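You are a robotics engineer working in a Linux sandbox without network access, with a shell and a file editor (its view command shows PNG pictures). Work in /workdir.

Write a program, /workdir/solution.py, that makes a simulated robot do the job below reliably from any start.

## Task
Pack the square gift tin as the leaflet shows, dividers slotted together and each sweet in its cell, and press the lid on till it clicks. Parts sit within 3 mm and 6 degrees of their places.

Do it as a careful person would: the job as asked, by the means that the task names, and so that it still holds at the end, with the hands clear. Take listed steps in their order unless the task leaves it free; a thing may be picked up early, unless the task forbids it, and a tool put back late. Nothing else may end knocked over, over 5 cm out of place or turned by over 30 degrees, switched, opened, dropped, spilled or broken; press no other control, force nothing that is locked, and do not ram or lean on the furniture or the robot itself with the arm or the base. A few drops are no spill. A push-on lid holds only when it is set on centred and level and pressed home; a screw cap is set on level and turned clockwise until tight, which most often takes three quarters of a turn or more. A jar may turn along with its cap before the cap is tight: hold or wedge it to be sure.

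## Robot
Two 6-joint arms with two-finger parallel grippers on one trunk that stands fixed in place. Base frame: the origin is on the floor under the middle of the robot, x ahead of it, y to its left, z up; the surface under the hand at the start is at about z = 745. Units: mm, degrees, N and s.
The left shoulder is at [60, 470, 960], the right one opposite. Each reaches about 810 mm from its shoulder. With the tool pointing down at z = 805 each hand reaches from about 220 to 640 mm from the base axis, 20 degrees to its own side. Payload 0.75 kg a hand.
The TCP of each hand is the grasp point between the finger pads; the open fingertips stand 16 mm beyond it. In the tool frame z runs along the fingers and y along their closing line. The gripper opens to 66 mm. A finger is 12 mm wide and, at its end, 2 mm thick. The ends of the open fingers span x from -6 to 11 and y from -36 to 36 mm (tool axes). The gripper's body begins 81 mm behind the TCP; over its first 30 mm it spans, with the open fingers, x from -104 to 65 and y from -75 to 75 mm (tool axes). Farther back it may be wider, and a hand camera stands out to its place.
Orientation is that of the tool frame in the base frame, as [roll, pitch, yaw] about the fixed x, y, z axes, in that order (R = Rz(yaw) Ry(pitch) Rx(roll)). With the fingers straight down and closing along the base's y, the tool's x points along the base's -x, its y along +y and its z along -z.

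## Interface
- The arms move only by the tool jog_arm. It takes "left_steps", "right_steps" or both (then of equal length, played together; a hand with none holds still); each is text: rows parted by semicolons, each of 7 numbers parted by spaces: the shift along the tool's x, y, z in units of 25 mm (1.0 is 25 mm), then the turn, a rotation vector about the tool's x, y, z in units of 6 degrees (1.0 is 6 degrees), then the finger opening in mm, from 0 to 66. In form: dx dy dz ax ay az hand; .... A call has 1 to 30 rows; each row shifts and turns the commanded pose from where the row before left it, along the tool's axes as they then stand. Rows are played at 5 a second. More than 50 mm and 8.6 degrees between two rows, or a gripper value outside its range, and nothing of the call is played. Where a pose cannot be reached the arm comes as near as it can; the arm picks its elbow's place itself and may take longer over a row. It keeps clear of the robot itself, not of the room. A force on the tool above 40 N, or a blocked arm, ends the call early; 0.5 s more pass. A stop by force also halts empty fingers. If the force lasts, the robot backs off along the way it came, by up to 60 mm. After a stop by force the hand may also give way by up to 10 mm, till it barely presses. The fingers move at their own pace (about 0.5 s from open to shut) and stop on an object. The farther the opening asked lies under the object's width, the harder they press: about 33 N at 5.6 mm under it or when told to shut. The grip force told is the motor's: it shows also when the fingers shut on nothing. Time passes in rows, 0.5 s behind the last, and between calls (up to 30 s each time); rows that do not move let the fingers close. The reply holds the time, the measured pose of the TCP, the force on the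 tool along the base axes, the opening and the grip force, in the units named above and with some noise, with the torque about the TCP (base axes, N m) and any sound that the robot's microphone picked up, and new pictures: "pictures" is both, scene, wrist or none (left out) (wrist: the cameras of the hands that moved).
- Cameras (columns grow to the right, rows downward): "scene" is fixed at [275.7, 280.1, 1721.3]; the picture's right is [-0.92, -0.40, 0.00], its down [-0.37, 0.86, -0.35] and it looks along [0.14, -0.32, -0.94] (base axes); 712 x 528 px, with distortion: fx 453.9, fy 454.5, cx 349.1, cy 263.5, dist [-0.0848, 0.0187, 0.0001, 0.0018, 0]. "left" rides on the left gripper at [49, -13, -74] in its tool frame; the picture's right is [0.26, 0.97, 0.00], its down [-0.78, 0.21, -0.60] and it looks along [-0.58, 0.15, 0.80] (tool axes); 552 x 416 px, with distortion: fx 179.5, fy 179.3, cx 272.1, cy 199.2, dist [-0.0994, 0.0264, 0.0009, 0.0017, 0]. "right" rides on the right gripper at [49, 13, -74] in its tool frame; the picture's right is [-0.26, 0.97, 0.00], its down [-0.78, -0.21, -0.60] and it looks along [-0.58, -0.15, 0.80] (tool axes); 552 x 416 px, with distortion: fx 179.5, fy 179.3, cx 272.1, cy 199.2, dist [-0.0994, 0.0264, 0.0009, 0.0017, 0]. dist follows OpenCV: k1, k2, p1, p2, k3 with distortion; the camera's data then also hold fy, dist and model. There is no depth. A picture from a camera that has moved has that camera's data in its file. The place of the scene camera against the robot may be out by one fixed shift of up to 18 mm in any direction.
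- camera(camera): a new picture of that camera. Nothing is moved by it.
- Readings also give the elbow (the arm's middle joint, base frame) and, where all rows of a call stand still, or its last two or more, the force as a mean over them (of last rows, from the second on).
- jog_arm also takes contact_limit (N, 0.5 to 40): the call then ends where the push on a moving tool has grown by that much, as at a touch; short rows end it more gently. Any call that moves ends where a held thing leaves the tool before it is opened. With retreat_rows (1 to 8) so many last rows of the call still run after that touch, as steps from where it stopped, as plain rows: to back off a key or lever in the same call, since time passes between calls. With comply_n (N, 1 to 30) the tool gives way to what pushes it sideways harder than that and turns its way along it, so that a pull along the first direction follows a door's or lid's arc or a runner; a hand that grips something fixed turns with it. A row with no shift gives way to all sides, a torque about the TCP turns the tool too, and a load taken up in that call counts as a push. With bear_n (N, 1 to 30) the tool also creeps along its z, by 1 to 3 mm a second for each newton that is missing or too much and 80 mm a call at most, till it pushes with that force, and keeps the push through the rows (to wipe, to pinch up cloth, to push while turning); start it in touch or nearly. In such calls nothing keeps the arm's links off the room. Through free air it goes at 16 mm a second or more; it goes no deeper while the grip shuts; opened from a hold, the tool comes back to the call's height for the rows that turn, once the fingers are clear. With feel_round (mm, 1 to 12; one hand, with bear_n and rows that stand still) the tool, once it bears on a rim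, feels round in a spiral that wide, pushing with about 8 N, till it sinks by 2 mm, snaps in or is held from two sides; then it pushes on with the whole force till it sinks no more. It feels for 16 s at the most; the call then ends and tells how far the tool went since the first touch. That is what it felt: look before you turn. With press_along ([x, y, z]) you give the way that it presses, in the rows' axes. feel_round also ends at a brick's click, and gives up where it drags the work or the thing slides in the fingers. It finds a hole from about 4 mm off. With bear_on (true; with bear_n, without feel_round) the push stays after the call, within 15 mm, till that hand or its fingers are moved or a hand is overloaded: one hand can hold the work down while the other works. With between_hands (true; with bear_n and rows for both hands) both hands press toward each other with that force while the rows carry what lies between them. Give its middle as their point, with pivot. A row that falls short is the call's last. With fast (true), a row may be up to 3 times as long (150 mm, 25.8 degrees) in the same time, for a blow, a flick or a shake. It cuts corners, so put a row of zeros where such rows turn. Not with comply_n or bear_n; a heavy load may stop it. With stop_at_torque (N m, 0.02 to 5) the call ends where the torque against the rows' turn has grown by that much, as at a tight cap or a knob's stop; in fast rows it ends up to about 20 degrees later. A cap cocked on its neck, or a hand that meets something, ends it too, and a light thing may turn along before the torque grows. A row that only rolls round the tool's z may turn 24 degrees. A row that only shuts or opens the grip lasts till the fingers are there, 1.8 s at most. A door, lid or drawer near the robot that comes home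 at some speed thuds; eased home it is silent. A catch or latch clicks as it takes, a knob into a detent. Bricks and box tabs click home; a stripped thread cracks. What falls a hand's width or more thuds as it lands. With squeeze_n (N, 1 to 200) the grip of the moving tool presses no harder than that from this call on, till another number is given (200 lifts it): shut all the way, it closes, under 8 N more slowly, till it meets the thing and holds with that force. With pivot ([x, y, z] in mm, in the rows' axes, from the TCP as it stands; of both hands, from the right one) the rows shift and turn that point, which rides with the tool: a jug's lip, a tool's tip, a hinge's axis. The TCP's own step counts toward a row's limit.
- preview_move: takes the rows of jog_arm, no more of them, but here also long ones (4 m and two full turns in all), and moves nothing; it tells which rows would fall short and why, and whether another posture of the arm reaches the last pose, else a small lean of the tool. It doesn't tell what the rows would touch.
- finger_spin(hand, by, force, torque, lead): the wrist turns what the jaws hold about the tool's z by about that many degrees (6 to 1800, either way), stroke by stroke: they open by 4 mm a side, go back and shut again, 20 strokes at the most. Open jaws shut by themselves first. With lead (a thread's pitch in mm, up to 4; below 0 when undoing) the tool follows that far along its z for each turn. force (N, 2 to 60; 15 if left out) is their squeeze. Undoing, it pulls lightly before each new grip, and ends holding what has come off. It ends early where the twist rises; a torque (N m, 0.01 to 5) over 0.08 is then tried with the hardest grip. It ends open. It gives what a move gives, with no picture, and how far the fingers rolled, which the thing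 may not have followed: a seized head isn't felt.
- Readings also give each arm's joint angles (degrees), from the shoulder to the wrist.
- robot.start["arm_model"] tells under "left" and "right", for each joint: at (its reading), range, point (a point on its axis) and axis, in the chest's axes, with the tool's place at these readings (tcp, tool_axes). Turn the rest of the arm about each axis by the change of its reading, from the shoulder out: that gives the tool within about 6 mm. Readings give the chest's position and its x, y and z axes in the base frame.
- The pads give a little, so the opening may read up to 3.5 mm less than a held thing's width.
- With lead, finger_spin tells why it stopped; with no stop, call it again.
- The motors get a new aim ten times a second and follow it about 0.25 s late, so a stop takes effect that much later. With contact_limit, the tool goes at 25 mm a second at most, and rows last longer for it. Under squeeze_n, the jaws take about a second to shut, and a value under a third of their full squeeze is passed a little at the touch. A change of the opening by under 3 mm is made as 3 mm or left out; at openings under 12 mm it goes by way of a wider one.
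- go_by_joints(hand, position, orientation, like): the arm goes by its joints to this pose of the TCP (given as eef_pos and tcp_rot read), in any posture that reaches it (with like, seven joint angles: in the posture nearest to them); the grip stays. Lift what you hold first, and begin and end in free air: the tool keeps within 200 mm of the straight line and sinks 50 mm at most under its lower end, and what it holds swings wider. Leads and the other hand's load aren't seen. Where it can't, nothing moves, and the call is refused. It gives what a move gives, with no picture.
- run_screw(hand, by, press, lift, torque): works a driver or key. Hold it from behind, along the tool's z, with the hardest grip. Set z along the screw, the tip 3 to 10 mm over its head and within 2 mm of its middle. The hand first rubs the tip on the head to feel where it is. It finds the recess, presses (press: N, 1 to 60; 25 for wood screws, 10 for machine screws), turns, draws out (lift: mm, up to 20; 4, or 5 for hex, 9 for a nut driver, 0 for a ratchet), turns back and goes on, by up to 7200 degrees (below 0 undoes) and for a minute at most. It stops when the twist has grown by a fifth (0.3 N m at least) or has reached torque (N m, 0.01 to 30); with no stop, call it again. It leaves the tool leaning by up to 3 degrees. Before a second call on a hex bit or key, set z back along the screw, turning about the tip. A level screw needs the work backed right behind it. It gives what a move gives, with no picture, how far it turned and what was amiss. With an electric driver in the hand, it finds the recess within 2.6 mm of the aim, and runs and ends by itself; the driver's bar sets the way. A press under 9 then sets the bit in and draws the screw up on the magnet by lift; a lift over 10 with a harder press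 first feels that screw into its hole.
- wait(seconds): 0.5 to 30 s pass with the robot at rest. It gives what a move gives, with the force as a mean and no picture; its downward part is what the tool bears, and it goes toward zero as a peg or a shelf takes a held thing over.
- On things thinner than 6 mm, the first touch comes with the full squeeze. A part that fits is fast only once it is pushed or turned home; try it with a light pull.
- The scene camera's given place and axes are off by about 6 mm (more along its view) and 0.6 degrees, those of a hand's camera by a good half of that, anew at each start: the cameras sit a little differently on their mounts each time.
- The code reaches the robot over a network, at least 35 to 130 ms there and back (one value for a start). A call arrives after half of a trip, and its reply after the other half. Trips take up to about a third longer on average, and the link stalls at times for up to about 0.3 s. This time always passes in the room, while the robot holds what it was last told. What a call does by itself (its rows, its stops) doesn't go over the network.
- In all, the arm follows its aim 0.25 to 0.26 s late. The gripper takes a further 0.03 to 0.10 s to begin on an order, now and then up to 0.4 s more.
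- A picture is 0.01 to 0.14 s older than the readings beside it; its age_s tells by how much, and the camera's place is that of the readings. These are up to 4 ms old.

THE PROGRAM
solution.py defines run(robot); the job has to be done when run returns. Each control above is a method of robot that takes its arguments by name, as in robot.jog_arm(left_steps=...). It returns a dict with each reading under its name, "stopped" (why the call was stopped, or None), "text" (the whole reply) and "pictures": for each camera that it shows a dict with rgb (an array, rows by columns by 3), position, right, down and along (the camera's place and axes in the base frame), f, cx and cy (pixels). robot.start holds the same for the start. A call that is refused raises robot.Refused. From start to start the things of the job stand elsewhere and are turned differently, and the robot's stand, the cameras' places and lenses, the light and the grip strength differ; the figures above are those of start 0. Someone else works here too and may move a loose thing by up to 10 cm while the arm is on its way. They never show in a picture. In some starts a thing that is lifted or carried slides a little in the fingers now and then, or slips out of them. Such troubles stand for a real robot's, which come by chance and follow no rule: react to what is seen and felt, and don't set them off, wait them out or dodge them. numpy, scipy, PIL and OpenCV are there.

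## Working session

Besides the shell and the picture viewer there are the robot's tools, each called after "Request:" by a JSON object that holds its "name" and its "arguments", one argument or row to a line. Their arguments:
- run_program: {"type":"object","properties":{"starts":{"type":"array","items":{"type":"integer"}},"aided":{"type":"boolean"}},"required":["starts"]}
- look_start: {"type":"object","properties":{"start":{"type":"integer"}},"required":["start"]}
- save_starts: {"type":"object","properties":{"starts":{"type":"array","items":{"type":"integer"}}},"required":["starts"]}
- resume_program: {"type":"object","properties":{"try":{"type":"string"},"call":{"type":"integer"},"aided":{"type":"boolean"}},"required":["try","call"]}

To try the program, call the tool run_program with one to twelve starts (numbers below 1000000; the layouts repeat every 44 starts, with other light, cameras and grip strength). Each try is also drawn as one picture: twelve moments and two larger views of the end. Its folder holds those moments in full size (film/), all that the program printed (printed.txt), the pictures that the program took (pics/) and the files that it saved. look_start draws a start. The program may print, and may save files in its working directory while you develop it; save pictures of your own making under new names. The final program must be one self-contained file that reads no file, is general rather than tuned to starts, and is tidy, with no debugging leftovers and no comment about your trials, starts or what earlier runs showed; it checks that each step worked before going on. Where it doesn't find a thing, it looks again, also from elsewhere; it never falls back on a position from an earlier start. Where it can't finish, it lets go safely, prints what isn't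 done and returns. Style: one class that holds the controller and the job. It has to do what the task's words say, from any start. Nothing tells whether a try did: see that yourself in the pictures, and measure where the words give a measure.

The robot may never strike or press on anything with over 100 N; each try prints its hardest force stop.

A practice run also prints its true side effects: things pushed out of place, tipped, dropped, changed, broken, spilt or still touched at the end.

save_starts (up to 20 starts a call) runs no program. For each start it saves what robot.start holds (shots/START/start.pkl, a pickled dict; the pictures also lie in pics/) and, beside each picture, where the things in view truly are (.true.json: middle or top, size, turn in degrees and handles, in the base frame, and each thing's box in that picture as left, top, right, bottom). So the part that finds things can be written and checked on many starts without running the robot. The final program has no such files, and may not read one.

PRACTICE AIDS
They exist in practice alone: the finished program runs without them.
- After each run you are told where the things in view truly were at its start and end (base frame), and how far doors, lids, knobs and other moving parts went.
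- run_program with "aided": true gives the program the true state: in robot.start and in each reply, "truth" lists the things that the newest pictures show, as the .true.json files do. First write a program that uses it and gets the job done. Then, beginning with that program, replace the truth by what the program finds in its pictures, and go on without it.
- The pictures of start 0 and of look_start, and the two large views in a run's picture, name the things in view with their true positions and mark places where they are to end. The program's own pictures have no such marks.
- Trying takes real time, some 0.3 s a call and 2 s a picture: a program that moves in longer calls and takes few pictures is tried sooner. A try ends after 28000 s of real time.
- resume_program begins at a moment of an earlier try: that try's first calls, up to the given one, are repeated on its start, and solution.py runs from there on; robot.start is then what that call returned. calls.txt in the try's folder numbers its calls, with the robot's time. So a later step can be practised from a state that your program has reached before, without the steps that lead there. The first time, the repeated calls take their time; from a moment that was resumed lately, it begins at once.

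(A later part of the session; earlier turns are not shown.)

```bash
cd /workdir && ls && wc -l src/*.py && cat src/a_geo.py
```

```text
__pycache__
build.sh
cal1.pkl
cal1.py
cal2.pkl
cal2.py
cal3.pkl
cal3.py
cal4.py
cal5.pkl
cal5.py
cal6.py
dv.py
ed.py
exp
fr.py
fr2.py
fr3.py
fr4.py
lay.py
lg.sh
mont.py
pics
pl.py
rs.sh
runs
sh.py
shots
solution.py
src
start0
sv.py
t1.py
t10.py
t11.py
t2.py
t3.py
t4.py
t5.py
t6.py
t7.py
t8.py
t9.py
v
vt.py
  199 src/a_geo.py
  366 src/b_vis.py
  233 src/c_plan.py
  146 src/d_ctl.py
  177 src/e_see.py
  142 src/f_hand.py
  123 src/g_job.py
   77 src/z_dev.py
 1463 total
"""Packs the square gift tin as its leaflet shows and presses the lid on.

Poses are 4 x 4 matrices in the base frame (mm), angles are degrees. A thing's own frame has
its origin in the middle of its underside; the tin's x axis runs from guide to guide.
"""
import itertools
import math
from types import SimpleNamespace

import cv2
import numpy as np
from scipy import ndimage
from scipy.optimize import least_squares
from scipy.spatial import ConvexHull, distance
from scipy.spatial.transform import Rotation

LEFT, RIGHT = "left", "right"
OTHER, SIGN = {LEFT: RIGHT, RIGHT: LEFT}, {LEFT: 1, RIGHT: -1}
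TABLE = 745.0
CLEAR = TABLE + 100.0                                       # fingertips this high pass over everything

# The arm: shoulder to elbow, elbow to wrist, wrist to TCP.
UPPER, FORE, WRIST = 305.85, 300.0, 199.73
SHOULDER = np.array([60.0, 470.0, 960.0])
REACH = 596.0
TIP = np.array([3.8, 0.0, 15.7])                            # middle of the fingertips, tool frame
SHOWN_GAP = 30.0                                            # opening at which a camera measures its fingers

# The things.
TIN_IN, TIN_OUT, TIN_FLOOR, TIN_TOP = 90.0, 92.5, 4.0, 54.0
SLOT, CELL = 30.0, 60.0
SIZE = {"tin": (185.0, 185.0, TIN_TOP), "lid": (192.6, 192.6, 17.0), "card": (179.0, 2.4, 28.0),
        "blondie": (32.0, 32.0, 18.0), "fudge": (29.0, 29.0, 21.0), "snowball": (33.0, 33.0, 32.0)}
SWEETS = ("blondie", "fudge", "snowball")
PERIOD = {"tin": 90, "lid": 90, "card": 180, "blondie": 90, "fudge": 90, "snowball": 15}
FOOT = {"tin": 0.0, "lid": 0.0, "card": 8.0, "blondie": 4.0, "fudge": 4.0, "snowball": 4.0}   # on rack or tray
FRILL_RADIUS, FRILL_TOP, PECAN = 15.3, 16.6, 22.5
LID_PRINT, LID_BEAD, KNOB_TOP, LID_HOME = 83.4, 2.5, 44.0, 40.0


# ---------------------------------------------------------------------------------- geometry

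def shift(x=0.0, y=0.0, z=0.0):
    pose = np.eye(4)
    pose[:3, 3] = x, y, z
    return pose


def turn(axis, angle):
    i, j = {"x": (1, 2), "y": (2, 0), "z": (0, 1)}[axis]
    c, s = math.cos(math.radians(angle)), math.sin(math.radians(angle))
    pose = np.eye(4)
    pose[i, i], pose[i, j], pose[j, i], pose[j, j] = c, -s, s, c
    return pose


def twist(vector):
    """The pose made of a shift and a rotation vector."""
    pose = shift(*vector[:3])
    pose[:3, :3] = Rotation.from_rotvec(vector[3:], degrees=True).as_matrix()
    return pose


def untwist(pose):
    return np.r_[pose[:3, 3], Rotation.from_matrix(pose[:3, :3]).as_rotvec(degrees=True)]


def inverse(pose):
    return np.linalg.inv(pose)


def carry(pose, points):
    return np.asarray(points, float) @ pose[:3, :3].T + pose[:3, 3]


def yaw_of(pose):
    return math.degrees(math.atan2(pose[1, 0], pose[0, 0]))


def tilt_of(pose):
    return math.degrees(math.acos(np.clip(pose[2, 2], -1, 1)))


def level(pose, z=None):
    """The same place and heading without any tilt."""
    return shift(pose[0, 3], pose[1, 3], pose[2, 3] if z is None else z) @ turn("z", yaw_of(pose))


def apart(a, b):
    """Distance between two poses as seen from above."""
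    return math.hypot(*(a[:2, 3] - b[:2, 3]))


def wrap(angle, period=360.0):
    return (angle + period / 2) % period - period / 2


def turned_like(pose, model, period):
    """Of the poses that a symmetric thing cannot tell apart, the one nearest to the model."""
    return pose @ turn("z", period * round(yaw_of(inverse(pose) @ model) / period))


def blend(a, b, part):
    step = untwist(inverse(a) @ b)
    return a @ twist(step * part)


def pointing_down(yaw, lean):
    """The tool with its fingertips at the origin; its camera faces yaw, its fingers lean that way."""
    return turn("z", yaw) @ turn("y", 180 - lean) @ shift(*-TIP)


def shoulder(side):
    return SHOULDER * (1, SIGN[side], 1)


def bearing(side, point):
    """The direction from the shoulder to a point, as seen from above."""
    x, y = point[:2] - shoulder(side)[:2]
    return math.degrees(math.atan2(y, x))


def tool_pose(side, q):
    return (shift(*shoulder(side)) @ turn("z", q[0]) @ turn("y", q[1]) @ shift(z=UPPER) @ turn("y", q[2])
            @ shift(z=FORE) @ turn("z", q[3]) @ turn("y", q[4]) @ turn("z", q[5]) @ shift(z=WRIST))


def joints_for(side, pose):
    """Elbow-up joint angles for a tool pose; a pose beyond reach gives a straight elbow."""
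    x, y, z = pose[:3, 3] - WRIST * pose[:3, 2] - shoulder(side)
    bend = math.acos(np.clip((x * x + y * y + z * z - UPPER ** 2 - FORE ** 2) / (2 * UPPER * FORE), -1, 1))
    lift = math.atan2(math.hypot(x, y), z) - math.atan2(FORE * math.sin(bend), UPPER + FORE * math.cos(bend))
    waist, lift, bend = np.degrees([math.atan2(y, x), lift, bend])
    rest = (turn("z", waist) @ turn("y", lift + bend)).T @ pose
    wrist = [math.atan2(rest[1, 2], rest[0, 2]), math.acos(np.clip(rest[2, 2], -1, 1)),
             math.atan2(rest[2, 1], -rest[2, 0])]
    return np.r_[waist, lift, bend, np.degrees(wrist)]


def sag(q):
    """How far the arm's weight draws each joint past its aim."""
    upper, fore, hand = np.sin(np.radians(np.cumsum(q[[1, 2, 4]])))
    return np.array([0, 0.79 * upper + 0.61 * fore + 0.32 * hand, 0.51 * fore - 0.13 * hand, 0, 0.08 * hand, 0])


def friction(q):
    """How far each joint trails its aim while it moves."""
    return np.array([0.11, 0.11 + 0.64 * abs(sag(q)[1]), 0.33, 0.16, 0.13, 0.12])


def box(low, high):
    """A convex solid as rows (normal, offset); it is where all of them are negative."""
    return np.r_[np.c_[np.eye(3), -np.array(high, float)], np.c_[-np.eye(3), np.array(low, float)]]


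def placed(solid, pose):
    return solid @ inverse(pose)


def body(kind, margin=0.0):
    x, y, z = SIZE[kind]
    return box((-x / 2 - margin, -y / 2 - margin, -margin), (x / 2 + margin, y / 2 + margin, z + margin))


def corners(*sections):
    """The corners of rectangles given as (x from, x to, y from, y to, z)."""
    return np.array([(x, y, s[4]) for s in sections for x in s[:2] for y in s[2:4]], float)


def hull(sections):
    return np.unique(ConvexHull(corners(*sections)).equations.round(6), axis=0)


FINGER = [hull([(-3.5, 11, -1.5, 3, 17.5), (-22, 21, 2, 26, -36), (-28, 21, 3, 28, -50)]),
          hull([(10, 22, 3, 28, -33), (10, 27.5, 3, 28, -39), (10, 29, 3, 29, -48), (10, 26, 3, 30, -57)]),
          hull([(-28, 21, 3, 29, -48), (-28, 21, 3, 29, -82)])]
PALM = box((-104, -75, -200), (30, 75, -78))
TIN_WALLS = [placed(box((TIN_IN, -TIN_OUT, 0), (TIN_OUT, TIN_OUT, TIN_TOP)), turn("z", 90 * k)) for k in range(4)]
RACK = box((-67, -30, -8), (67, 30, 7))


def finger_frames(tool, gap):
    return [tool @ np.diag([1.0, sign, 1, 1]) @ shift(y=gap / 2) for sign in (1, -1)]


def gripper(tool, gap):
    return [placed(part, frame) for frame in finger_frames(tool, gap) for part in FINGER] + [placed(PALM, tool)]


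def blocked(eye, points, solids, near=0.0, far=0.995):
    """Which sight lines meet a solid between near and far (the point itself lies at 1)."""
    hit = np.zeros(len(points), bool)
    for solid in solids:
        rate = (points - eye) @ solid[:, :3].T + 1e-9
        cross = -(solid[:, :3] @ eye + solid[:, 3]) / rate
        hit |= (np.where(rate < 0, cross, near).max(1, initial=near)
                < np.where(rate > 0, cross, far).min(1, initial=far))
    return hit
```

```bash
cd /workdir && cat src/d_ctl.py src/e_see.py
```

```text
# ----------------------------------------------------------------------------------- the job

# The leaflet's steps: what goes in, and its places in the tin.
LEAFLET = [("card", [shift(0, y, TIN_FLOOR) for y in (SLOT, -SLOT)]),
           ("card", [shift(x, 0, TIN_FLOOR) @ turn("z", 90) for x in (SLOT, -SLOT)]),
           ("blondie", [shift(z=TIN_FLOOR)]),
           ("blondie", [shift(z=TIN_FLOOR + SIZE["blondie"][2])]),
           ("fudge", [shift(x, y, TIN_FLOOR) for x in (CELL, -CELL) for y in (CELL, -CELL)]),
           ("snowball", [shift(x, y, TIN_FLOOR) for x, y in ((CELL, 0), (0, CELL), (-CELL, 0), (0, -CELL))]),
           ("lid", [shift(z=LID_HOME)])]
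STEPS = [(kind, place) for kind, places in LEAFLET[:-1] for place in places]

# Spots (x, y, distance) from which each hand looks over its half of the table.
SURVEY = {LEFT: [(400, 300, 330), (620, 300, 380), (420, 170, 280), (420, 440, 280), (620, 120, 340), (700, 450, 340)],
          RIGHT: [(470, -250, 360), (400, -170, 280), (540, -170, 280), (540, -340, 280), (400, -340, 280)]}


class TinPacker:
    """Drives both arms, keeps track of the things on the table and does the job."""

    def __init__(self, robot):
        self.robot, self.reply = robot, robot.start
        self.arms = {}
        for side in (LEFT, RIGHT):
            read, camera = self.read(side), make_view(robot.camera(camera=side)["pictures"][side])
            mount = inverse(read) @ camera.pose
            self.arms[side] = SimpleNamespace(aim=read, goal=read, lost_aim=True, opening=self.gap(side),
                                              trim=np.zeros(6), offset=np.zeros(6), camera=camera,
                                              given_mount=mount, mount=mount, load=None, hold=None)
        self.sightings, self.misfit, self.stay = [], 0.0, 0
        self.tin, self.tin_lost, self.spot, self.tray, self.edge = None, True, None, None, 240.0
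        self.loose, self.packed, self.way = [], [], None
        self.heard = ""

    # ------------------------------------------------------------------------------ the arms

    def read(self, side):
        pose = shift(*self.reply[side + "_eef_pos"])
        pose[:3, :3] = Rotation.from_euler("xyz", self.reply[side + "_tcp_rot"], degrees=True).as_matrix()
        return pose

    def gap(self, side):
        return float(self.reply[side + "_finger_gap"])

    def joints(self, side):
        return joints_for(side, self.read(side)) + self.arms[side].offset

    def tool(self, side):
        """Where the tool truly is, as far as the calibration knows."""
        return tool_pose(side, self.joints(side))

    def command(self, side, q, lead=0.0):
        """The pose to ask for so that the arm comes to rest at the true joint angles q."""
        arm = self.arms[side]
        return tool_pose(side, q - arm.offset - sag(q) + arm.trim + lead)

    def jump(self, side, pose):
        """Goes to a pose in free air by an absolute order, after which the arm's aim is known."""
        arm = self.arms[side]
        aim = self.command(side, joints_for(side, pose))
        angles = Rotation.from_matrix(aim[:3, :3]).as_euler("xyz", degrees=True)
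        self.reply = self.robot.go_by_joints(hand=side, position=aim[:3, 3].tolist(), orientation=angles.tolist())
        arm.aim, arm.goal, arm.lost_aim = aim, pose, False

    def play(self, side, aims, **options):
        """Plays commanded poses as rows; raises if the robot ends the call early."""
        arm = self.arms[side]
        for first in range(0, len(aims), 30):
            rows = []
            for aim in aims[first:first + 30]:
                step = untwist(inverse(arm.aim) @ aim) / (25, 25, 25, 6, 6, 6)
                rows.append(" ".join(f"{value:.5f}" for value in (*step, arm.opening)))
                arm.aim = aim
            self.reply = self.robot.jog_arm(**{side + "_steps": "; ".join(rows)}, **options)
            self.heard += self.reply["text"]
            reason = self.reply["stopped"] or next((key for key in self.reply if "out of reach" in key), None)
            if reason:
                arm.aim, arm.goal, arm.lost_aim = self.command(side, self.joints(side)), self.tool(side), True
                raise RuntimeError(f"the {side} arm stopped: {reason}")

    def move(self, side, pose, step=20.0, straight=True, learn=0.12):
        """Moves the fingertips along a line (or by the joints, at an even height), leading the friction."""
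        arm = self.arms[side]
        start, end = self.joints(side), joints_for(side, pose)
        if end[2] < 12:
            raise RuntimeError(f"the {side} arm does not reach that far")
        first, last = carry(self.tool(side), TIP), carry(pose, TIP)
        for count in itertools.count(1):
            path = [tool_pose(side, q) for q in np.linspace(start, end, count + 1)]
            path = [shift(*(tip - carry(way, TIP)) * (straight, straight, 1)) @ way
                    for way, tip in zip(path, np.linspace(first, last, count + 1))]
            steps = np.array([untwist(inverse(a) @ b) for a, b in zip(path, path[1:])]).reshape(-1, 2, 3)
            if np.all(np.linalg.norm(steps, axis=2) < (step, min(6.0, step / 3))) or count > 150:
                break
        path = [joints_for(side, way) for way in path]
        aims, lead = [], np.zeros(6)
        for before, q in zip(path, path[1:]):
            lead = np.clip(lead + 8 * (q - before), -friction(q), friction(q))
            aims.append(self.command(side, q, lead))
        slack = np.linalg.norm(untwist(inverse(arm.aim) @ aims[0]).reshape(2, 3), axis=1)
        parts = math.ceil(max(slack / (48, 8.4)))
        aims = [blend(arm.aim, aims[0], k / parts) for k in range(1, parts)] + aims
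        self.play(side, aims + [aims[-1]] * 2 + [self.command(side, end)])
        arm.goal = pose
        arm.trim = np.clip(arm.trim + learn * np.clip(end - self.joints(side), -1, 1), -2, 2)

    def miss(self, side):
        """How far the fingertips are from their goal, along the base axes."""
        return carry(self.tool(side), TIP) - carry(self.arms[side].goal, TIP)

    def settle(self, side, pose, within=1.0, step=20.0):
        """Moves to a pose and corrects until the fingertips are there."""
        for attempt in range(8):
            self.move(side, pose, step, learn=0.3 if attempt else 0.12)
            if np.linalg.norm(self.miss(side) * (1, 1, 0.5)) < within + 0.06 * attempt:
                return

    def travel(self, side, pose):
        """Goes to a pose over everything on the table."""
        here = self.tool(side)
        rise, drop = (CLEAR - carry(end, TIP)[2] for end in (here, pose))
        if rise > 5:
            self.move(side, within_reach(side, shift(z=rise) @ here))
        if self.arms[side].lost_aim:
            self.jump(side, self.tool(side))
        self.move(side, within_reach(side, shift(z=drop) @ pose) if drop > 5 else pose, 36, straight=False)
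        if drop > 5:
            self.move(side, pose)

    def set_fingers(self, side, opening):
        """Opens or shuts the fingers, no harder than what they hold can bear."""
        arm = self.arms[side]
        if opening != arm.opening:
            arm.opening = float(np.clip(opening, 0, 66))
            squeeze = HOLDS[arm.load].squeeze if arm.load else 200
            self.play(side, [arm.aim] * (3 if squeeze == 200 else 7), squeeze_n=squeeze)

    def look(self, camera):
        """A new picture, placed by the calibration and with the hands marked as things in the way."""
        view = make_view(self.robot.camera(camera=camera)["pictures"][camera])
        if camera in self.arms:
            view.side, view.joints, view.tool = camera, joints_for(camera, self.read(camera)), self.tool(camera)
            view.pose = view.tool @ self.arms[camera].mount
        view.hands = [solid for side in self.arms for solid in gripper(self.tool(side), self.gap(side))]
        return view

    # --------------------------------------------------------------------- finding the things

    def park(self, side):
        pose = shift(360, SIGN[side] * 430, 1000) @ pointing_down(-SIGN[side] * 30, 5)
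        if np.linalg.norm((self.tool(side) - pose)[:3, 3]) > 30:
            self.travel(side, pose)

    def look_around(self, side, spots):
        """Pictures of one spot (x, y, distance) after another."""
        for spot in spots:
            pose = lookout(side, *spot)
            if pose is not None:
                self.park(OTHER[side])
                self.travel(side, pose)
                yield self.look(side)

    def contents(self, tin, kinds=tuple(SIZE)):
        """What is in the tin, as solids."""
        return [placed(body(kind, 1.5), tin @ place) for kind, place in self.packed if kind in kinds]

    def carried(self):
        return [placed(body(arm.load, 2), self.tool(side) @ arm.hold) for side, arm in self.arms.items() if arm.load]

    def spot_tin(self, view):
        """Measures the tin in a picture that shows most of it: where it was last, or anywhere else."""
        def guesses():
            if self.tin is not None:
                yield self.tin
            for _, pose in find("tin", view, (280, 740, -300, 300), 2, self.carried()):
                yield pose if self.tin is None else turned_like(pose, self.tin, 90)

        for guess in guesses():
            seen = fit("tin", guess, [view], (8, 8, 6, 2.5, 2.5, 3), 14, self.contents(guess) + self.carried())
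            if seen.count > 100 and seen.share > 0.74:
                return seen
        return None

    def find_tin(self, side):
        near = [] if self.tin is None else [(*self.tin[:2, 3], 330)]
        spots = near + [(470, 0, 400), (470, 120, 380), (470, -120, 380), (590, 0, 380), (380, 0, 340)]
        overview = [self.look("scene")] if self.tin is None else []
        for view in itertools.chain(overview, self.look_around(side, spots)):
            seen = self.spot_tin(view)
            if seen:
                self.tin, self.tin_lost = level(seen.pose @ shift(z=TIN_TOP), TABLE), False
                return
        raise RuntimeError("the tin is not to be seen")

    def learn(self, view, seen, stays):
        """Adds a sighting to the calibration, under the first of these stays of the tin that explains it."""
        doubt = np.diag([0.35, 0.35, 0.35, 0.12, 0.12, 0.12] if stays[0] is not None else [0.1] * 3 + [0.3] * 3) ** 2
        weight = np.linalg.cholesky(inverse(inverse(seen.information + 1e-4 * np.eye(6)) + doubt)).T
        for stay in stays:
            sighting = SimpleNamespace(side=view.side, joints=view.joints, pose=seen.pose, stay=stay, weight=weight,
                                       from_camera=inverse(view.pose) @ seen.pose)
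            model, misfit = explain(self.sightings + [sighting], {s: arm.given_mount for s, arm in self.arms.items()})
            if misfit < self.misfit + 45:
                self.sightings.append(sighting)
                self.misfit = misfit
                for side, arm in self.arms.items():
                    arm.offset, arm.mount = model.offset[side], model.mount[side]
                if stay is not None:
                    self.stay, self.tin = stay, model.tin[stay]
                return True
        return False

    def find_fingers(self, side):
        """Finds how the camera sits on the hand, from the fingers in its picture."""
        self.set_fingers(side, SHOWN_GAP)
        for view in self.look_around(side, [(x, SIGN[side] * y, 330) for x, y in ((440, 300), (480, 200), (400, 100))]):
            view.hands = []
            seen = fit("fingers", view.tool, [view], (3.5, 3.5, 3.5, 0.4, 0.4, 0.4), 20)
            if seen.share > 0.8 and self.learn(view, seen, [None]):
                self.set_fingers(side, 0)
                return
        raise RuntimeError(f"the {side} camera does not show its fingers")

    def calibrate(self, side, count):
        """Sights the tin from several sides; gives the evidence that its x axis runs from guide to guide."""
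        arm, evidence = self.arms[side], 0.0
        self.park(OTHER[side])
        for _ in range(4):
            good = viewpoints(side, arm.camera, arm.mount, 0, [("tin", self.tin, (3, 3, 3, 2, 2, 2))])
            known = [seen.joints for seen in self.sightings if seen.side == side and seen.stay == self.stay]
            for pose in varied(side, good[:len(good) // 3 + 1], count, known):
                self.travel(side, pose)
                view = self.look(side)
                seen = self.spot_tin(view)
                if seen and self.learn(view, seen, [self.stay, self.stay + 1]):
                    evidence += guide_evidence(view, seen.pose) - guide_evidence(view, seen.pose @ turn("z", 90))
                    count -= 1
            if count <= 1:
                return evidence
            self.find_tin(side)
        raise RuntimeError(f"the {side} camera cannot measure the tin")

    def surroundings(self, kind, pose):
        """The solids that may hide a thing at this pose, and those that look like it."""
        solids = [placed(wall, self.tin) for wall in TIN_WALLS]
        if kind != "card":
            return solids + self.contents(self.tin, [other for other in SIZE if other != kind]), []
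        alike = self.contents(self.tin, ["card"])
        alike += [placed(body(kind, 1.5), thing.pose) for thing in self.loose
                  if thing.kind == kind and not overlaps(kind, pose, thing.pose[:3, 3])]
        in_rack = apart(pose, self.tin) > 120 and pose[2, 3] < TABLE + FOOT[kind] + 4
        return solids + [placed(RACK, pose)] * int(in_rack), alike

    def measure(self, kind, guess, views, spread, radius):
        """A thing's pose near the guess, or None if the pictures do not bear it out."""
        seen = fit(kind, guess, views, spread, radius, *self.surroundings(kind, guess))
        least = {"lid": 50, "card": 35}.get(kind, 10)
        return seen if seen.count >= least and seen.share > (0.45 if kind in ("card", "snowball") else 0.6) else None

    def take_stock(self, side, wanted, spots):
        """Looks from one spot after another until it has found the wanted number of each kind of thing."""
        self.loose = [thing for thing in self.loose if thing.kind not in wanted]
        self.set_fingers(side, 0)
        tin = [placed(body("tin", 4), self.tin)]
        for view in self.look_around(side, spots):
            x, y, _ = carry(view.tool, (0, 0, view.tool[2, 3] - TABLE))
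            span = view.pose[2, 3] - TABLE
            area = (max(self.edge + 10, x - span), min(860, x + span), y - span, y + span)
            for kind, count in wanted.items():
                for score, guess in find(kind, view, area, count + 1, tin):
                    seen = self.measure(kind, guess, [view], (8 if kind == "card" else 3, 3, 1, 0.3, 0.3, 4), 7)
                    if not seen:
                        continue
                    same = [t for t in self.loose if t.kind == kind and overlaps(kind, t.pose, seen.pose[:3, 3])]
                    if all(score * seen.share > thing.merit for thing in same):
                        self.loose = [thing for thing in self.loose if not any(thing is old for old in same)]
                        pose = along_pecan(view, seen.pose) if kind == "fudge" else seen.pose
                        self.loose.append(SimpleNamespace(kind=kind, pose=level(pose), merit=score * seen.share,
                                                          notched=notches(view, pose) if kind == "card" else 0))
            self.loose.sort(key=lambda thing: -thing.merit)
            if all(sum(thing.merit > LOOKS[kind][1] for thing in self.stock(kind)) >= count
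                   for kind, count in wanted.items()):
                break
        self.loose = [thing for kind in SIZE for thing in self.stock(kind)[:wanted.get(kind)]]

    def stock(self, kind):
        return [thing for thing in self.loose if thing.kind == kind]

    def look_at_tin(self, *cameras):
        """Measures the tin near its last place; gives the pictures, each placed so that it agrees with the tin."""
        views = [self.look(camera) for camera in cameras]
        solids = self.contents(self.tin) + self.carried()
        seen = fit("tin", level(self.tin, TABLE), views, (4, 4, 0.4, 0.15, 0.15, 2), 15, solids)
        if seen.count < 30 or seen.share < 0.62:
            self.tin_lost = True
            raise RuntimeError("the tin is not where it was")
        self.tin = seen.pose
        for view in views[:2 * len(views) - 2]:
            alone = fit("tin", self.tin, [view], (0.7, 0.7, 0.5, 0.2, 0.2, 0.2), 4, solids)
            view.pose = self.tin @ inverse(alone.pose) @ view.pose
        return views

    def confirm(self, side, kind, pose):
        """Measures a thing that the hand is about to grip."""
        if kind == "tin":
            self.look_at_tin(side)
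            return turned_like(self.tin, pose, 90)
        seen = self.measure(kind, pose, [self.look(side)], (4, 4, 0.5, 0.2, 0.2, 3), 14)
        if not seen:
            raise RuntimeError(f"the {kind} is not where it was")
        return level(seen.pose)

    def follow(self, side, spread, *watcher):
        """Measures the tin, and how the held thing sits in the fingers; gives its pose."""
        arm = self.arms[side]
        self.check_hold(side)
        views = self.look_at_tin(side, *watcher)
        seen = self.measure(arm.load, views[0].tool @ arm.hold, views, spread, 14)
        if not seen:
            raise RuntimeError(f"the {arm.load} does not show in the fingers")
        arm.hold = inverse(views[0].tool) @ seen.pose
        return seen.pose
```

```bash
cd /workdir && cat src/f_hand.py src/g_job.py src/z_dev.py
```

```text
    # ------------------------------------------------------------------------------- handling

    def check_hold(self, side):
        arm = self.arms[side]
        width = HOLDS[arm.load].width
        if not max(0.4, width - 9) < self.gap(side) < width + 7:
            kind, arm.load = arm.load, None
            raise RuntimeError(f"the {kind} is not in the fingers")

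    def pick(self, way, kind, pose):
        """Grips a thing, looking at it on the way down."""
        side, arm, hold = way.side, self.arms[way.side], HOLDS[kind]
        top = (KNOB_TOP if kind == "lid" else SIZE[kind][2]) - hold.height + hold.depth

        def above(height):
            return shift(z=height) @ pose @ way.take @ way.grip

        self.park(OTHER[side])
        self.set_fingers(side, 48)
        self.travel(side, within_reach(side, above(top + (55 if kind == "card" else 36))))
        pose = self.confirm(side, kind, pose)
        self.set_fingers(side, hold.width + (LET_GO + 1 if in_cell(kind, pose, self.tin) else 16))
        self.settle(side, above(top + 7), 1.5)
        pose = self.confirm(side, kind, pose)
        self.settle(side, above(0), 1.0, 10)
        arm.load = kind
        self.set_fingers(side, 0)
        arm.hold = inverse(self.tool(side)) @ pose @ way.take
        arm.hold[1, 3] = inverse(way.grip)[1, 3]
        self.check_hold(side)

    def holding(self, side, pose, height=0.0):
        """The tool pose that puts the held thing so high above this pose in the tin."""
        return self.tin @ shift(z=height) @ pose @ inverse(self.arms[side].hold)

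    def lift(self, side):
        """Raises the fingertips, and what they hold, over the tin's rim."""
        arm, here = self.arms[side], self.tool(side)
        rise = HOVER - ((here @ arm.hold)[2, 3] if arm.load else carry(here, TIP)[2])
        if rise > 4:
            self.move(side, within_reach(side, shift(z=rise) @ here), 10)

    def bring(self, side, target):
        """Lifts the held thing and carries it over its place in the tin, first drawing it back from the leaflet."""
        self.lift(side)
        self.check_hold(side)
        over = self.holding(side, target, HOVER - TABLE - target[2, 3])
        if self.tool(side)[0, 3] > over[0, 3] + 150:
            self.move(side, shift(-110) @ self.tool(side))
        self.move(side, over, 24, straight=False)

    def release(self, side, more):
        """Opens the fingers by so much and draws them up."""
        self.set_fingers(side, self.gap(side) + more)
        self.arms[side].load = None
        self.lift(side)

    def watch(self, way, kind, doubt):
        """Takes the free hand to where its camera sees the other one put a thing into the tin."""
        side, arm = OTHER[way.side], self.arms[OTHER[way.side]]
        over = level(self.tin @ way.stop @ way.put, TABLE + TIN_TOP + 8)
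        things = [(kind, over, doubt), ("tin", self.tin, (3, 3, 0.3, 0.1, 0.1, 2))]
        solids = gripper(over @ way.grip, self.gap(way.side)) + [placed(body(kind, -0.5), over)]
        poses = viewpoints(side, arm.camera, arm.mount, 0, things, solids, shift(z=-10) @ over @ way.grip)
        if not poses:
            raise RuntimeError("there is no place to watch from")
        self.set_fingers(side, 0)
        self.travel(side, poses[0])

    def offset(self, kind, place, pose):
        """The twist by which a thing is off its place in the tin."""
        return untwist(inverse(self.tin @ place) @ turned_like(pose, self.tin @ place, PERIOD[kind]))

    def slot_card(self, way):
        """Slots a divider in: one end against the wall first, as it is barely shorter than the tin is wide."""
        side, watcher, target = way.side, OTHER[way.side], way.stop @ way.put
        free, walled = (4, 1, 2, 3, 4, 1.5), (0.3, 1, 2, 2, 3, 1)
        end = -1 if way.grip[0, 2] >= 0 else 1

        def tilted(room, height, tilt):
            corner = shift(end * (TIN_IN - room), 0, height - TIN_FLOOR) @ turn("y", end * tilt)
            return self.holding(side, target @ corner @ shift(-end * SIZE["card"][0] / 2))

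        self.watch(way, "card", (4, 0.1, 2, 0.5, 4, 0.1))
        self.bring(side, target)
        self.follow(side, free, watcher)
        self.settle(side, tilted(4.5, TIN_TOP + 5, 4), 1.5)
        self.follow(side, free, watcher)
        self.settle(side, tilted(3.5, TIN_TOP - 6, 4), 1.2, 6)
        self.move(side, tilted(-1, TIN_TOP - 7, 4), 2, learn=0)
        self.move(side, tilted(-3, TIN_TOP - 18, 4), 2, learn=0)
        self.follow(side, walled, watcher)
        self.settle(side, tilted(0.5, TIN_TOP - 15, 0), 0.9, 4)
        off = self.offset("card", target, self.follow(side, walled, watcher))
        if abs(off[4]) > 5:
            raise RuntimeError("the divider hangs on the rim")
        self.move(side, self.holding(side, target, 16), 3, learn=0)
        self.follow(side, walled, watcher)
        self.move(side, self.holding(side, target, -4), 3, learn=0)
        off = self.offset("card", target, self.follow(side, walled, watcher))
        if off[2] > 2.2 or abs(off[1]) > 2.5 or abs(off[5]) > 1.5:
            raise RuntimeError("the divider has not gone home")
        self.move(side, shift(z=-2) @ self.tool(side), learn=0)
        self.release(side, 12)

    def set_sweet(self, way):
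        side, target, spread = way.side, way.stop @ way.put, (2, 1, 1, 1.5, 2, 3)
        self.park(OTHER[side])
        self.bring(side, target)
        self.follow(side, spread)
        self.settle(side, self.holding(side, target, 42 - target[2, 3]), 1.5, 10)
        self.follow(side, spread)
        self.settle(side, self.holding(side, target, 5), 1.5, 8)
        self.settle(side, self.holding(side, target, 0.8), 0.8, 3)
        self.release(side, LET_GO)

    def set_lid(self, way):
        side, watcher, target = way.side, OTHER[way.side], way.put
        spread = (3, 3, 3, 3, 3, 3)
        self.watch(way, "lid", spread)
        self.look_at_tin(watcher)
        self.bring(side, target)
        self.follow(side, spread, watcher)
        self.settle(side, self.holding(side, target, TIN_TOP + 8), 1.5)
        self.follow(side, spread, watcher)
        self.settle(side, self.holding(side, target, TIN_TOP + 3), 0.7)
        self.look(side), self.look(watcher)
        for depth in (-8, 0, 10, 20, 30, 40):
            self.move(side, self.holding(side, target, LID_HOME - depth), 3, learn=0)
            self.look(side), self.look(watcher)
        self.move(side, self.tool(side), learn=0)
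        self.release(side, 20)
        self.move(side, within_reach(side, shift(z=50) @ self.tool(side)))
        self.look(side), self.look(watcher)

    def inspect(self, side, kind, place):
        """Looks where a sweet has come to lie in the tin."""
        seen = self.measure(kind, self.tin @ place, self.look_at_tin(side), (3, 3, 0.3, 0.3, 0.3, 4), 14)
        if not seen:
            raise RuntimeError(f"the {kind} is not in its cell")
        return seen.pose

    # -------------------------------------------------------------------------------- the job

    def free_hands(self):
        return [side for side in (RIGHT, LEFT) if not self.arms[side].load]

    def recover(self, trouble):
        """Gets the hands clear after something went wrong, and finds the tin again."""
        for side, arm in self.arms.items():
            if arm.load == "tin" or (not arm.load and carry(self.tool(side), TIP)[2] < HOVER - 10):
                self.release(side, 4)
            self.lift(side)
        if self.tin_lost:
            self.find_tin(self.free_hands()[0])

    def persist(self, step, *arguments):
        """Does a step, and does it anew where something goes wrong."""
        for attempt in range(3, -1, -1):
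            try:
                return step(*arguments)
            except (RuntimeError, self.robot.Refused) as trouble:
                if not attempt:
                    raise
                self.recover(trouble)

    def prepare(self):
        """Calibrates both hands, finds the things and slides the tin to where both hands reach into it."""
        for side in (LEFT, RIGHT):
            self.park(side)
        self.find_tin(LEFT)
        for side, wanted in ((RIGHT, {"fudge": 4, "blondie": 2}), (LEFT, {"card": 4, "lid": 1})):
            self.find_fingers(side)
            self.calibrate(side, 5)
            self.take_stock(side, wanted, SURVEY[side])
        self.edge = np.r_[self.obstacles(), border(self.tin, 186, 186)][:, 0].min()
        for view in self.look_around(LEFT, [(self.edge - 20, 0, 330)]):
            self.edge = table_edge(view, self.edge)
        self.persist(self.draw_tin)
        if sum(self.calibrate(side, 5) for side in (RIGHT, LEFT)) < 0:
            self.tin = self.tin @ turn("z", 90)

    def obstacles(self):
        points = [np.zeros((0, 3))] + [border(lid.pose, 194, 194) for lid in self.stock("lid")]
        points += [border(card.pose, 182, 24) for card in self.stock("card")]
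        sweets = [thing.pose[:2, 3] for kind in ("fudge", "blondie") for thing in self.stock(kind)]
        if sweets:
            middle, size, angle = cv2.minAreaRect(np.float32(sweets))
            self.tray = shift(*middle, TABLE) @ turn("z", angle)
            points.append(border(self.tray, size[0] + 82, size[1] + 82))
        return np.concatenate(points)

    def draw_tin(self):
        """Slides the tin by its wall to the spot where it is packed, which is chosen the first time."""
        if self.spot is None:
            spots = itertools.islice(tin_spots(self.tin, self.obstacles(), self.edge), 20)
        else:
            spots = [turned_like(self.spot, self.tin, 90)]
        for spot in spots:
            if apart(spot, self.tin) > (12 if self.spot is None else 25) or abs(yaw_of(inverse(spot) @ self.tin)) > 10:
                way = min((plan(side, "tin", self.tin, spot, self.tin) for side in self.free_hands()),
                          key=lambda way: way.cost)
                if way.cost == math.inf:
                    continue
                self.pick(way, "tin", self.tin)
                self.move(way.side, self.holding(way.side, inverse(self.tin) @ spot @ way.put), 8)
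                self.tin, self.stay = spot, self.stay + 1
                self.release(way.side, 12)
                self.set_fingers(way.side, 0)
            self.spot = spot
            return

    def fetch(self, kind, place):
        """Picks up the next thing of a kind; dividers with their slots up come first, then what lies in the tin."""
        if not self.stock(kind):
            self.search(kind)
        cells = [cell for _, cell in STEPS[-4:] if all(apart(cell, done) > 10 for _, done in self.packed)]
        for thing in sorted(self.stock(kind), key=lambda thing: (-thing.notched, not in_cell(kind, thing.pose, self.tin),
                                                                 -apart(thing.pose, shift(*shoulder(RIGHT))))):
            self.way = route(kind, thing.pose, place, self.tin, cells if kind in SWEETS else [])
            if self.way.cost < math.inf:
                others = [other for other in self.loose if other is not thing]
                self.loose = [other for other in others if other.kind != kind]
                self.pick(self.way, kind, thing.pose)
                self.loose = others
                return
        raise RuntimeError(f"no {kind} is within reach")

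    def search(self, kind):
        """Looks for the things of a kind that are not packed yet."""
        count = sum(step == kind for step, _ in STEPS) - sum(done == kind for done, _ in self.packed)
        side = RIGHT if kind in SWEETS else LEFT
        spots = SURVEY[side]
        if kind in SWEETS and self.tray is not None:
            spots = [(self.tray[0, 3] + x, self.tray[1, 3], 220) for x in (60, -30, 130)] + spots
        self.take_stock(side, {kind: max(count, 1)}, spots)

    def pack(self, kind, place):
        """Takes a thing to its place, and anew until it is seen to sit there."""
        for attempt in range(6):
            self.draw_tin()
            if len(self.free_hands()) == 2:
                self.fetch(kind, place)
            way = self.way
            {"card": self.slot_card, "lid": self.set_lid}.get(kind, self.set_sweet)(way)
            if kind in SWEETS:
                pose = self.inspect(way.side, kind, way.stop @ turn("z", yaw_of(way.put @ inverse(way.take))))
                off = self.offset(kind, place, pose)
                if math.hypot(*off[:2]) > 1.8 + 0.2 * attempt or (kind != "snowball" and abs(off[5]) > 4):
                    self.loose.append(SimpleNamespace(kind=kind, pose=pose, merit=1, notched=0))
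                    continue
            self.packed.append((kind, place))
            return
        raise RuntimeError(f"the {kind} does not come to sit in its place")

    def fill(self):
        for kind, places in LEAFLET:
            for place in sorted(places, key=lambda place: -np.linalg.norm((self.tin @ place)[:3, 3] - shoulder(RIGHT))):
                if not any(np.allclose(place, done) for _, done in self.packed):
                    self.persist(self.pack, kind, place)

    def run(self):
        self.prepare()
        self.fill()


# ---- dev harness
import pickle, time, traceback, os
np.set_printoptions(suppress=True, linewidth=200, precision=2)
LOG = open("log.txt", "w")
def log(*a):
    print(*a, file=LOG, flush=True)
class Spy:
    def __init__(s, r): s.r = r; s.start = r.start; s.Refused = r.Refused; s.n = 0; s.truth = r.start.get("truth")
    def __getattr__(s, name):
        def f(**k):
            s.n += 1
            r = getattr(s.r, name)(**k)
            if r.get("truth"): s.truth = r["truth"]
            extra = {a: b for a, b in r.items() if a not in s.start and a != "truth" and name != "camera" and "mean" not in a and "allow a turn" not in a}
            if extra or r.get("stopped"): log("   #%d" % s.n, name, str(extra)[:300], r.get("stopped") or "")
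            return r
        return f
class Dev(TinPacker):
    views = []
    def look(s, camera):
        v = super().look(camera)
        d = dict(vars(v)); d["rgb"] = v.rgb.astype(np.uint8); d["truth"] = s.robot.truth; d["call"] = s.robot.n
        d["tag"] = "/".join(f.name for f in traceback.extract_stack()[-4:-1]); d["gap"] = s.gap(camera) if v.side else 0; d["fits"] = v.fits = []
        v.number = len(s.views); s.views.append(d); return v
    plays = []
    def play(s, side, aims, **k):
        q0 = joints_for(side, s.read(side)); a0 = joints_for(side, s.arms[side].aim); t0 = s.reply["time"]
        super().play(side, aims, **k)
        s.plays.append(dict(n=s.robot.n, side=side, q0=q0, a0=a0, aims=np.array([joints_for(side, a) for a in aims]), q1=joints_for(side, s.read(side)), load=s.arms[side].load, F=s.reply[side + "_wrist_force"], T=s.reply[side + "_wrist_torque"], dt=s.reply["time"] - t0))
    def move(s, side, pose, *a, **k):
        super().move(side, pose, *a, **k)
        log("      #%d move" % s.robot.n, side[0], carry(pose, TIP).round(1), "miss", s.miss(side).round(1), "trim", s.arms[side].trim, "F", s.reply[side + "_wrist_force"], "gap", s.gap(side))
    def set_fingers(s, side, *a, **k):
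        super().set_fingers(side, *a, **k); log("      #%d fingers" % s.robot.n, side[0], a, k, s.gap(side), s.reply[side + "_grip_force"])
    def learn(s, view, seen, stays):
        m = s.misfit; ok = super().learn(view, seen, stays); a = s.arms[view.side]
        log("   learn", view.side, ok, "stay", s.stay, "+%.1f" % (s.misfit - m), a.offset, untwist(inverse(a.given_mount) @ a.mount)); return ok
    def calibrate(s, *a):
        r = super().calibrate(*a); log("  calibrated", a, "guides %.1f" % r, s.tin[:3, 3], "%.1f" % yaw_of(s.tin)); return r
    def take_stock(s, *a):
        super().take_stock(*a); log("  stock", [(t.kind, t.pose[:2, 3].round().tolist(), round(yaw_of(t.pose)), round(float(t.merit), 2)) for t in s.loose if t.kind in a[1]])
    def draw_tin(s):
        t = s.tin; super().draw_tin()
        if t is not s.tin: log("  drew tin", t[:2, 3], "%.1f" % yaw_of(t), "->", s.tin[:2, 3], "%.1f" % yaw_of(s.tin), "edge", s.edge)
    def snap(s, tag):
        n = s.robot.n + getattr(s, "base", 0); log("SNAP", n, tag, "t %.0f" % s.reply["time"])
        pickle.dump({k: v for k, v in vars(s).items() if k not in ("robot", "reply")}, open("snap%d.pkl" % n, "wb"))
    def restore(s, run, n):
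        vars(s).update(pickle.load(open("/workdir/runs/%s/snap%d.pkl" % (run, n), "rb"))); s.base = n; s.robot.n = 2
    def pack(s, kind, place):
        s.snap((kind, place[:3, 3])); super().pack(kind, place)
    def recover(s, trouble):
        log("TROUBLE", trouble); print("#%d" % s.robot.n, trouble); super().recover(trouble)
    def follow(s, side, *a):
        p = super().follow(side, *a); r = inverse(s.tin) @ p
        log("   follow", s.arms[side].load, "in tin", r[:3, 3], Rotation.from_matrix(r[:3, :3]).as_euler("xyz", degrees=True), "tip", carry(inverse(s.arms[side].hold), TIP)); return p
    def offset(s, kind, place, pose):
        r = super().offset(kind, place, pose); log("  OFFSET", kind, place[:3, 3], r); return r
    def pick(s, r, kind, pose):
        log("  PICK", r.side, kind, pose[:2, 3].round(), getattr(r, "stop", pose)[:2, 3].round(), "cost %.1f lean %.0f roll %.0f %.0f" % (r.cost, -np.degrees(np.arcsin(r.grip[2, 0])), np.degrees(np.arcsin(r.take[2, 1])), np.degrees(np.arcsin(r.put[2, 1]))), "yaw %.0f turn %.0f" % (yaw_of(pose @ r.take), yaw_of(r.put @ inverse(r.take))))
        super().pick(r, kind, pose)
_fit = fit
def fit(kind, guess, views, *a, **k):
    r = _fit(kind, guess, views, *a, **k)
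    log("    fit", kind, [v.number for v in views], "at", r.pose[:3, 3].round(1), "%.1f" % yaw_of(r.pose), "d", untwist(inverse(guess) @ r.pose).round(1), "n %d %.2f" % (r.count, r.share))
    for v in views: v.fits.append((kind, inverse(v.pose) @ r.pose, inverse(v.pose) @ guess))
    return r
def run(robot):
    t = time.time(); job = Dev(Spy(robot))
    try: main(job)
    except Exception: traceback.print_exc(); log(traceback.format_exc())
    finally:
        pickle.dump(job.views, open("views.pkl", "wb")); pickle.dump(job.plays, open("plays.pkl", "wb"))
        print("calls", job.robot.n, "sim %.0f real %.0f" % (job.reply["time"], time.time() - t))
def main(job): job.run()
```

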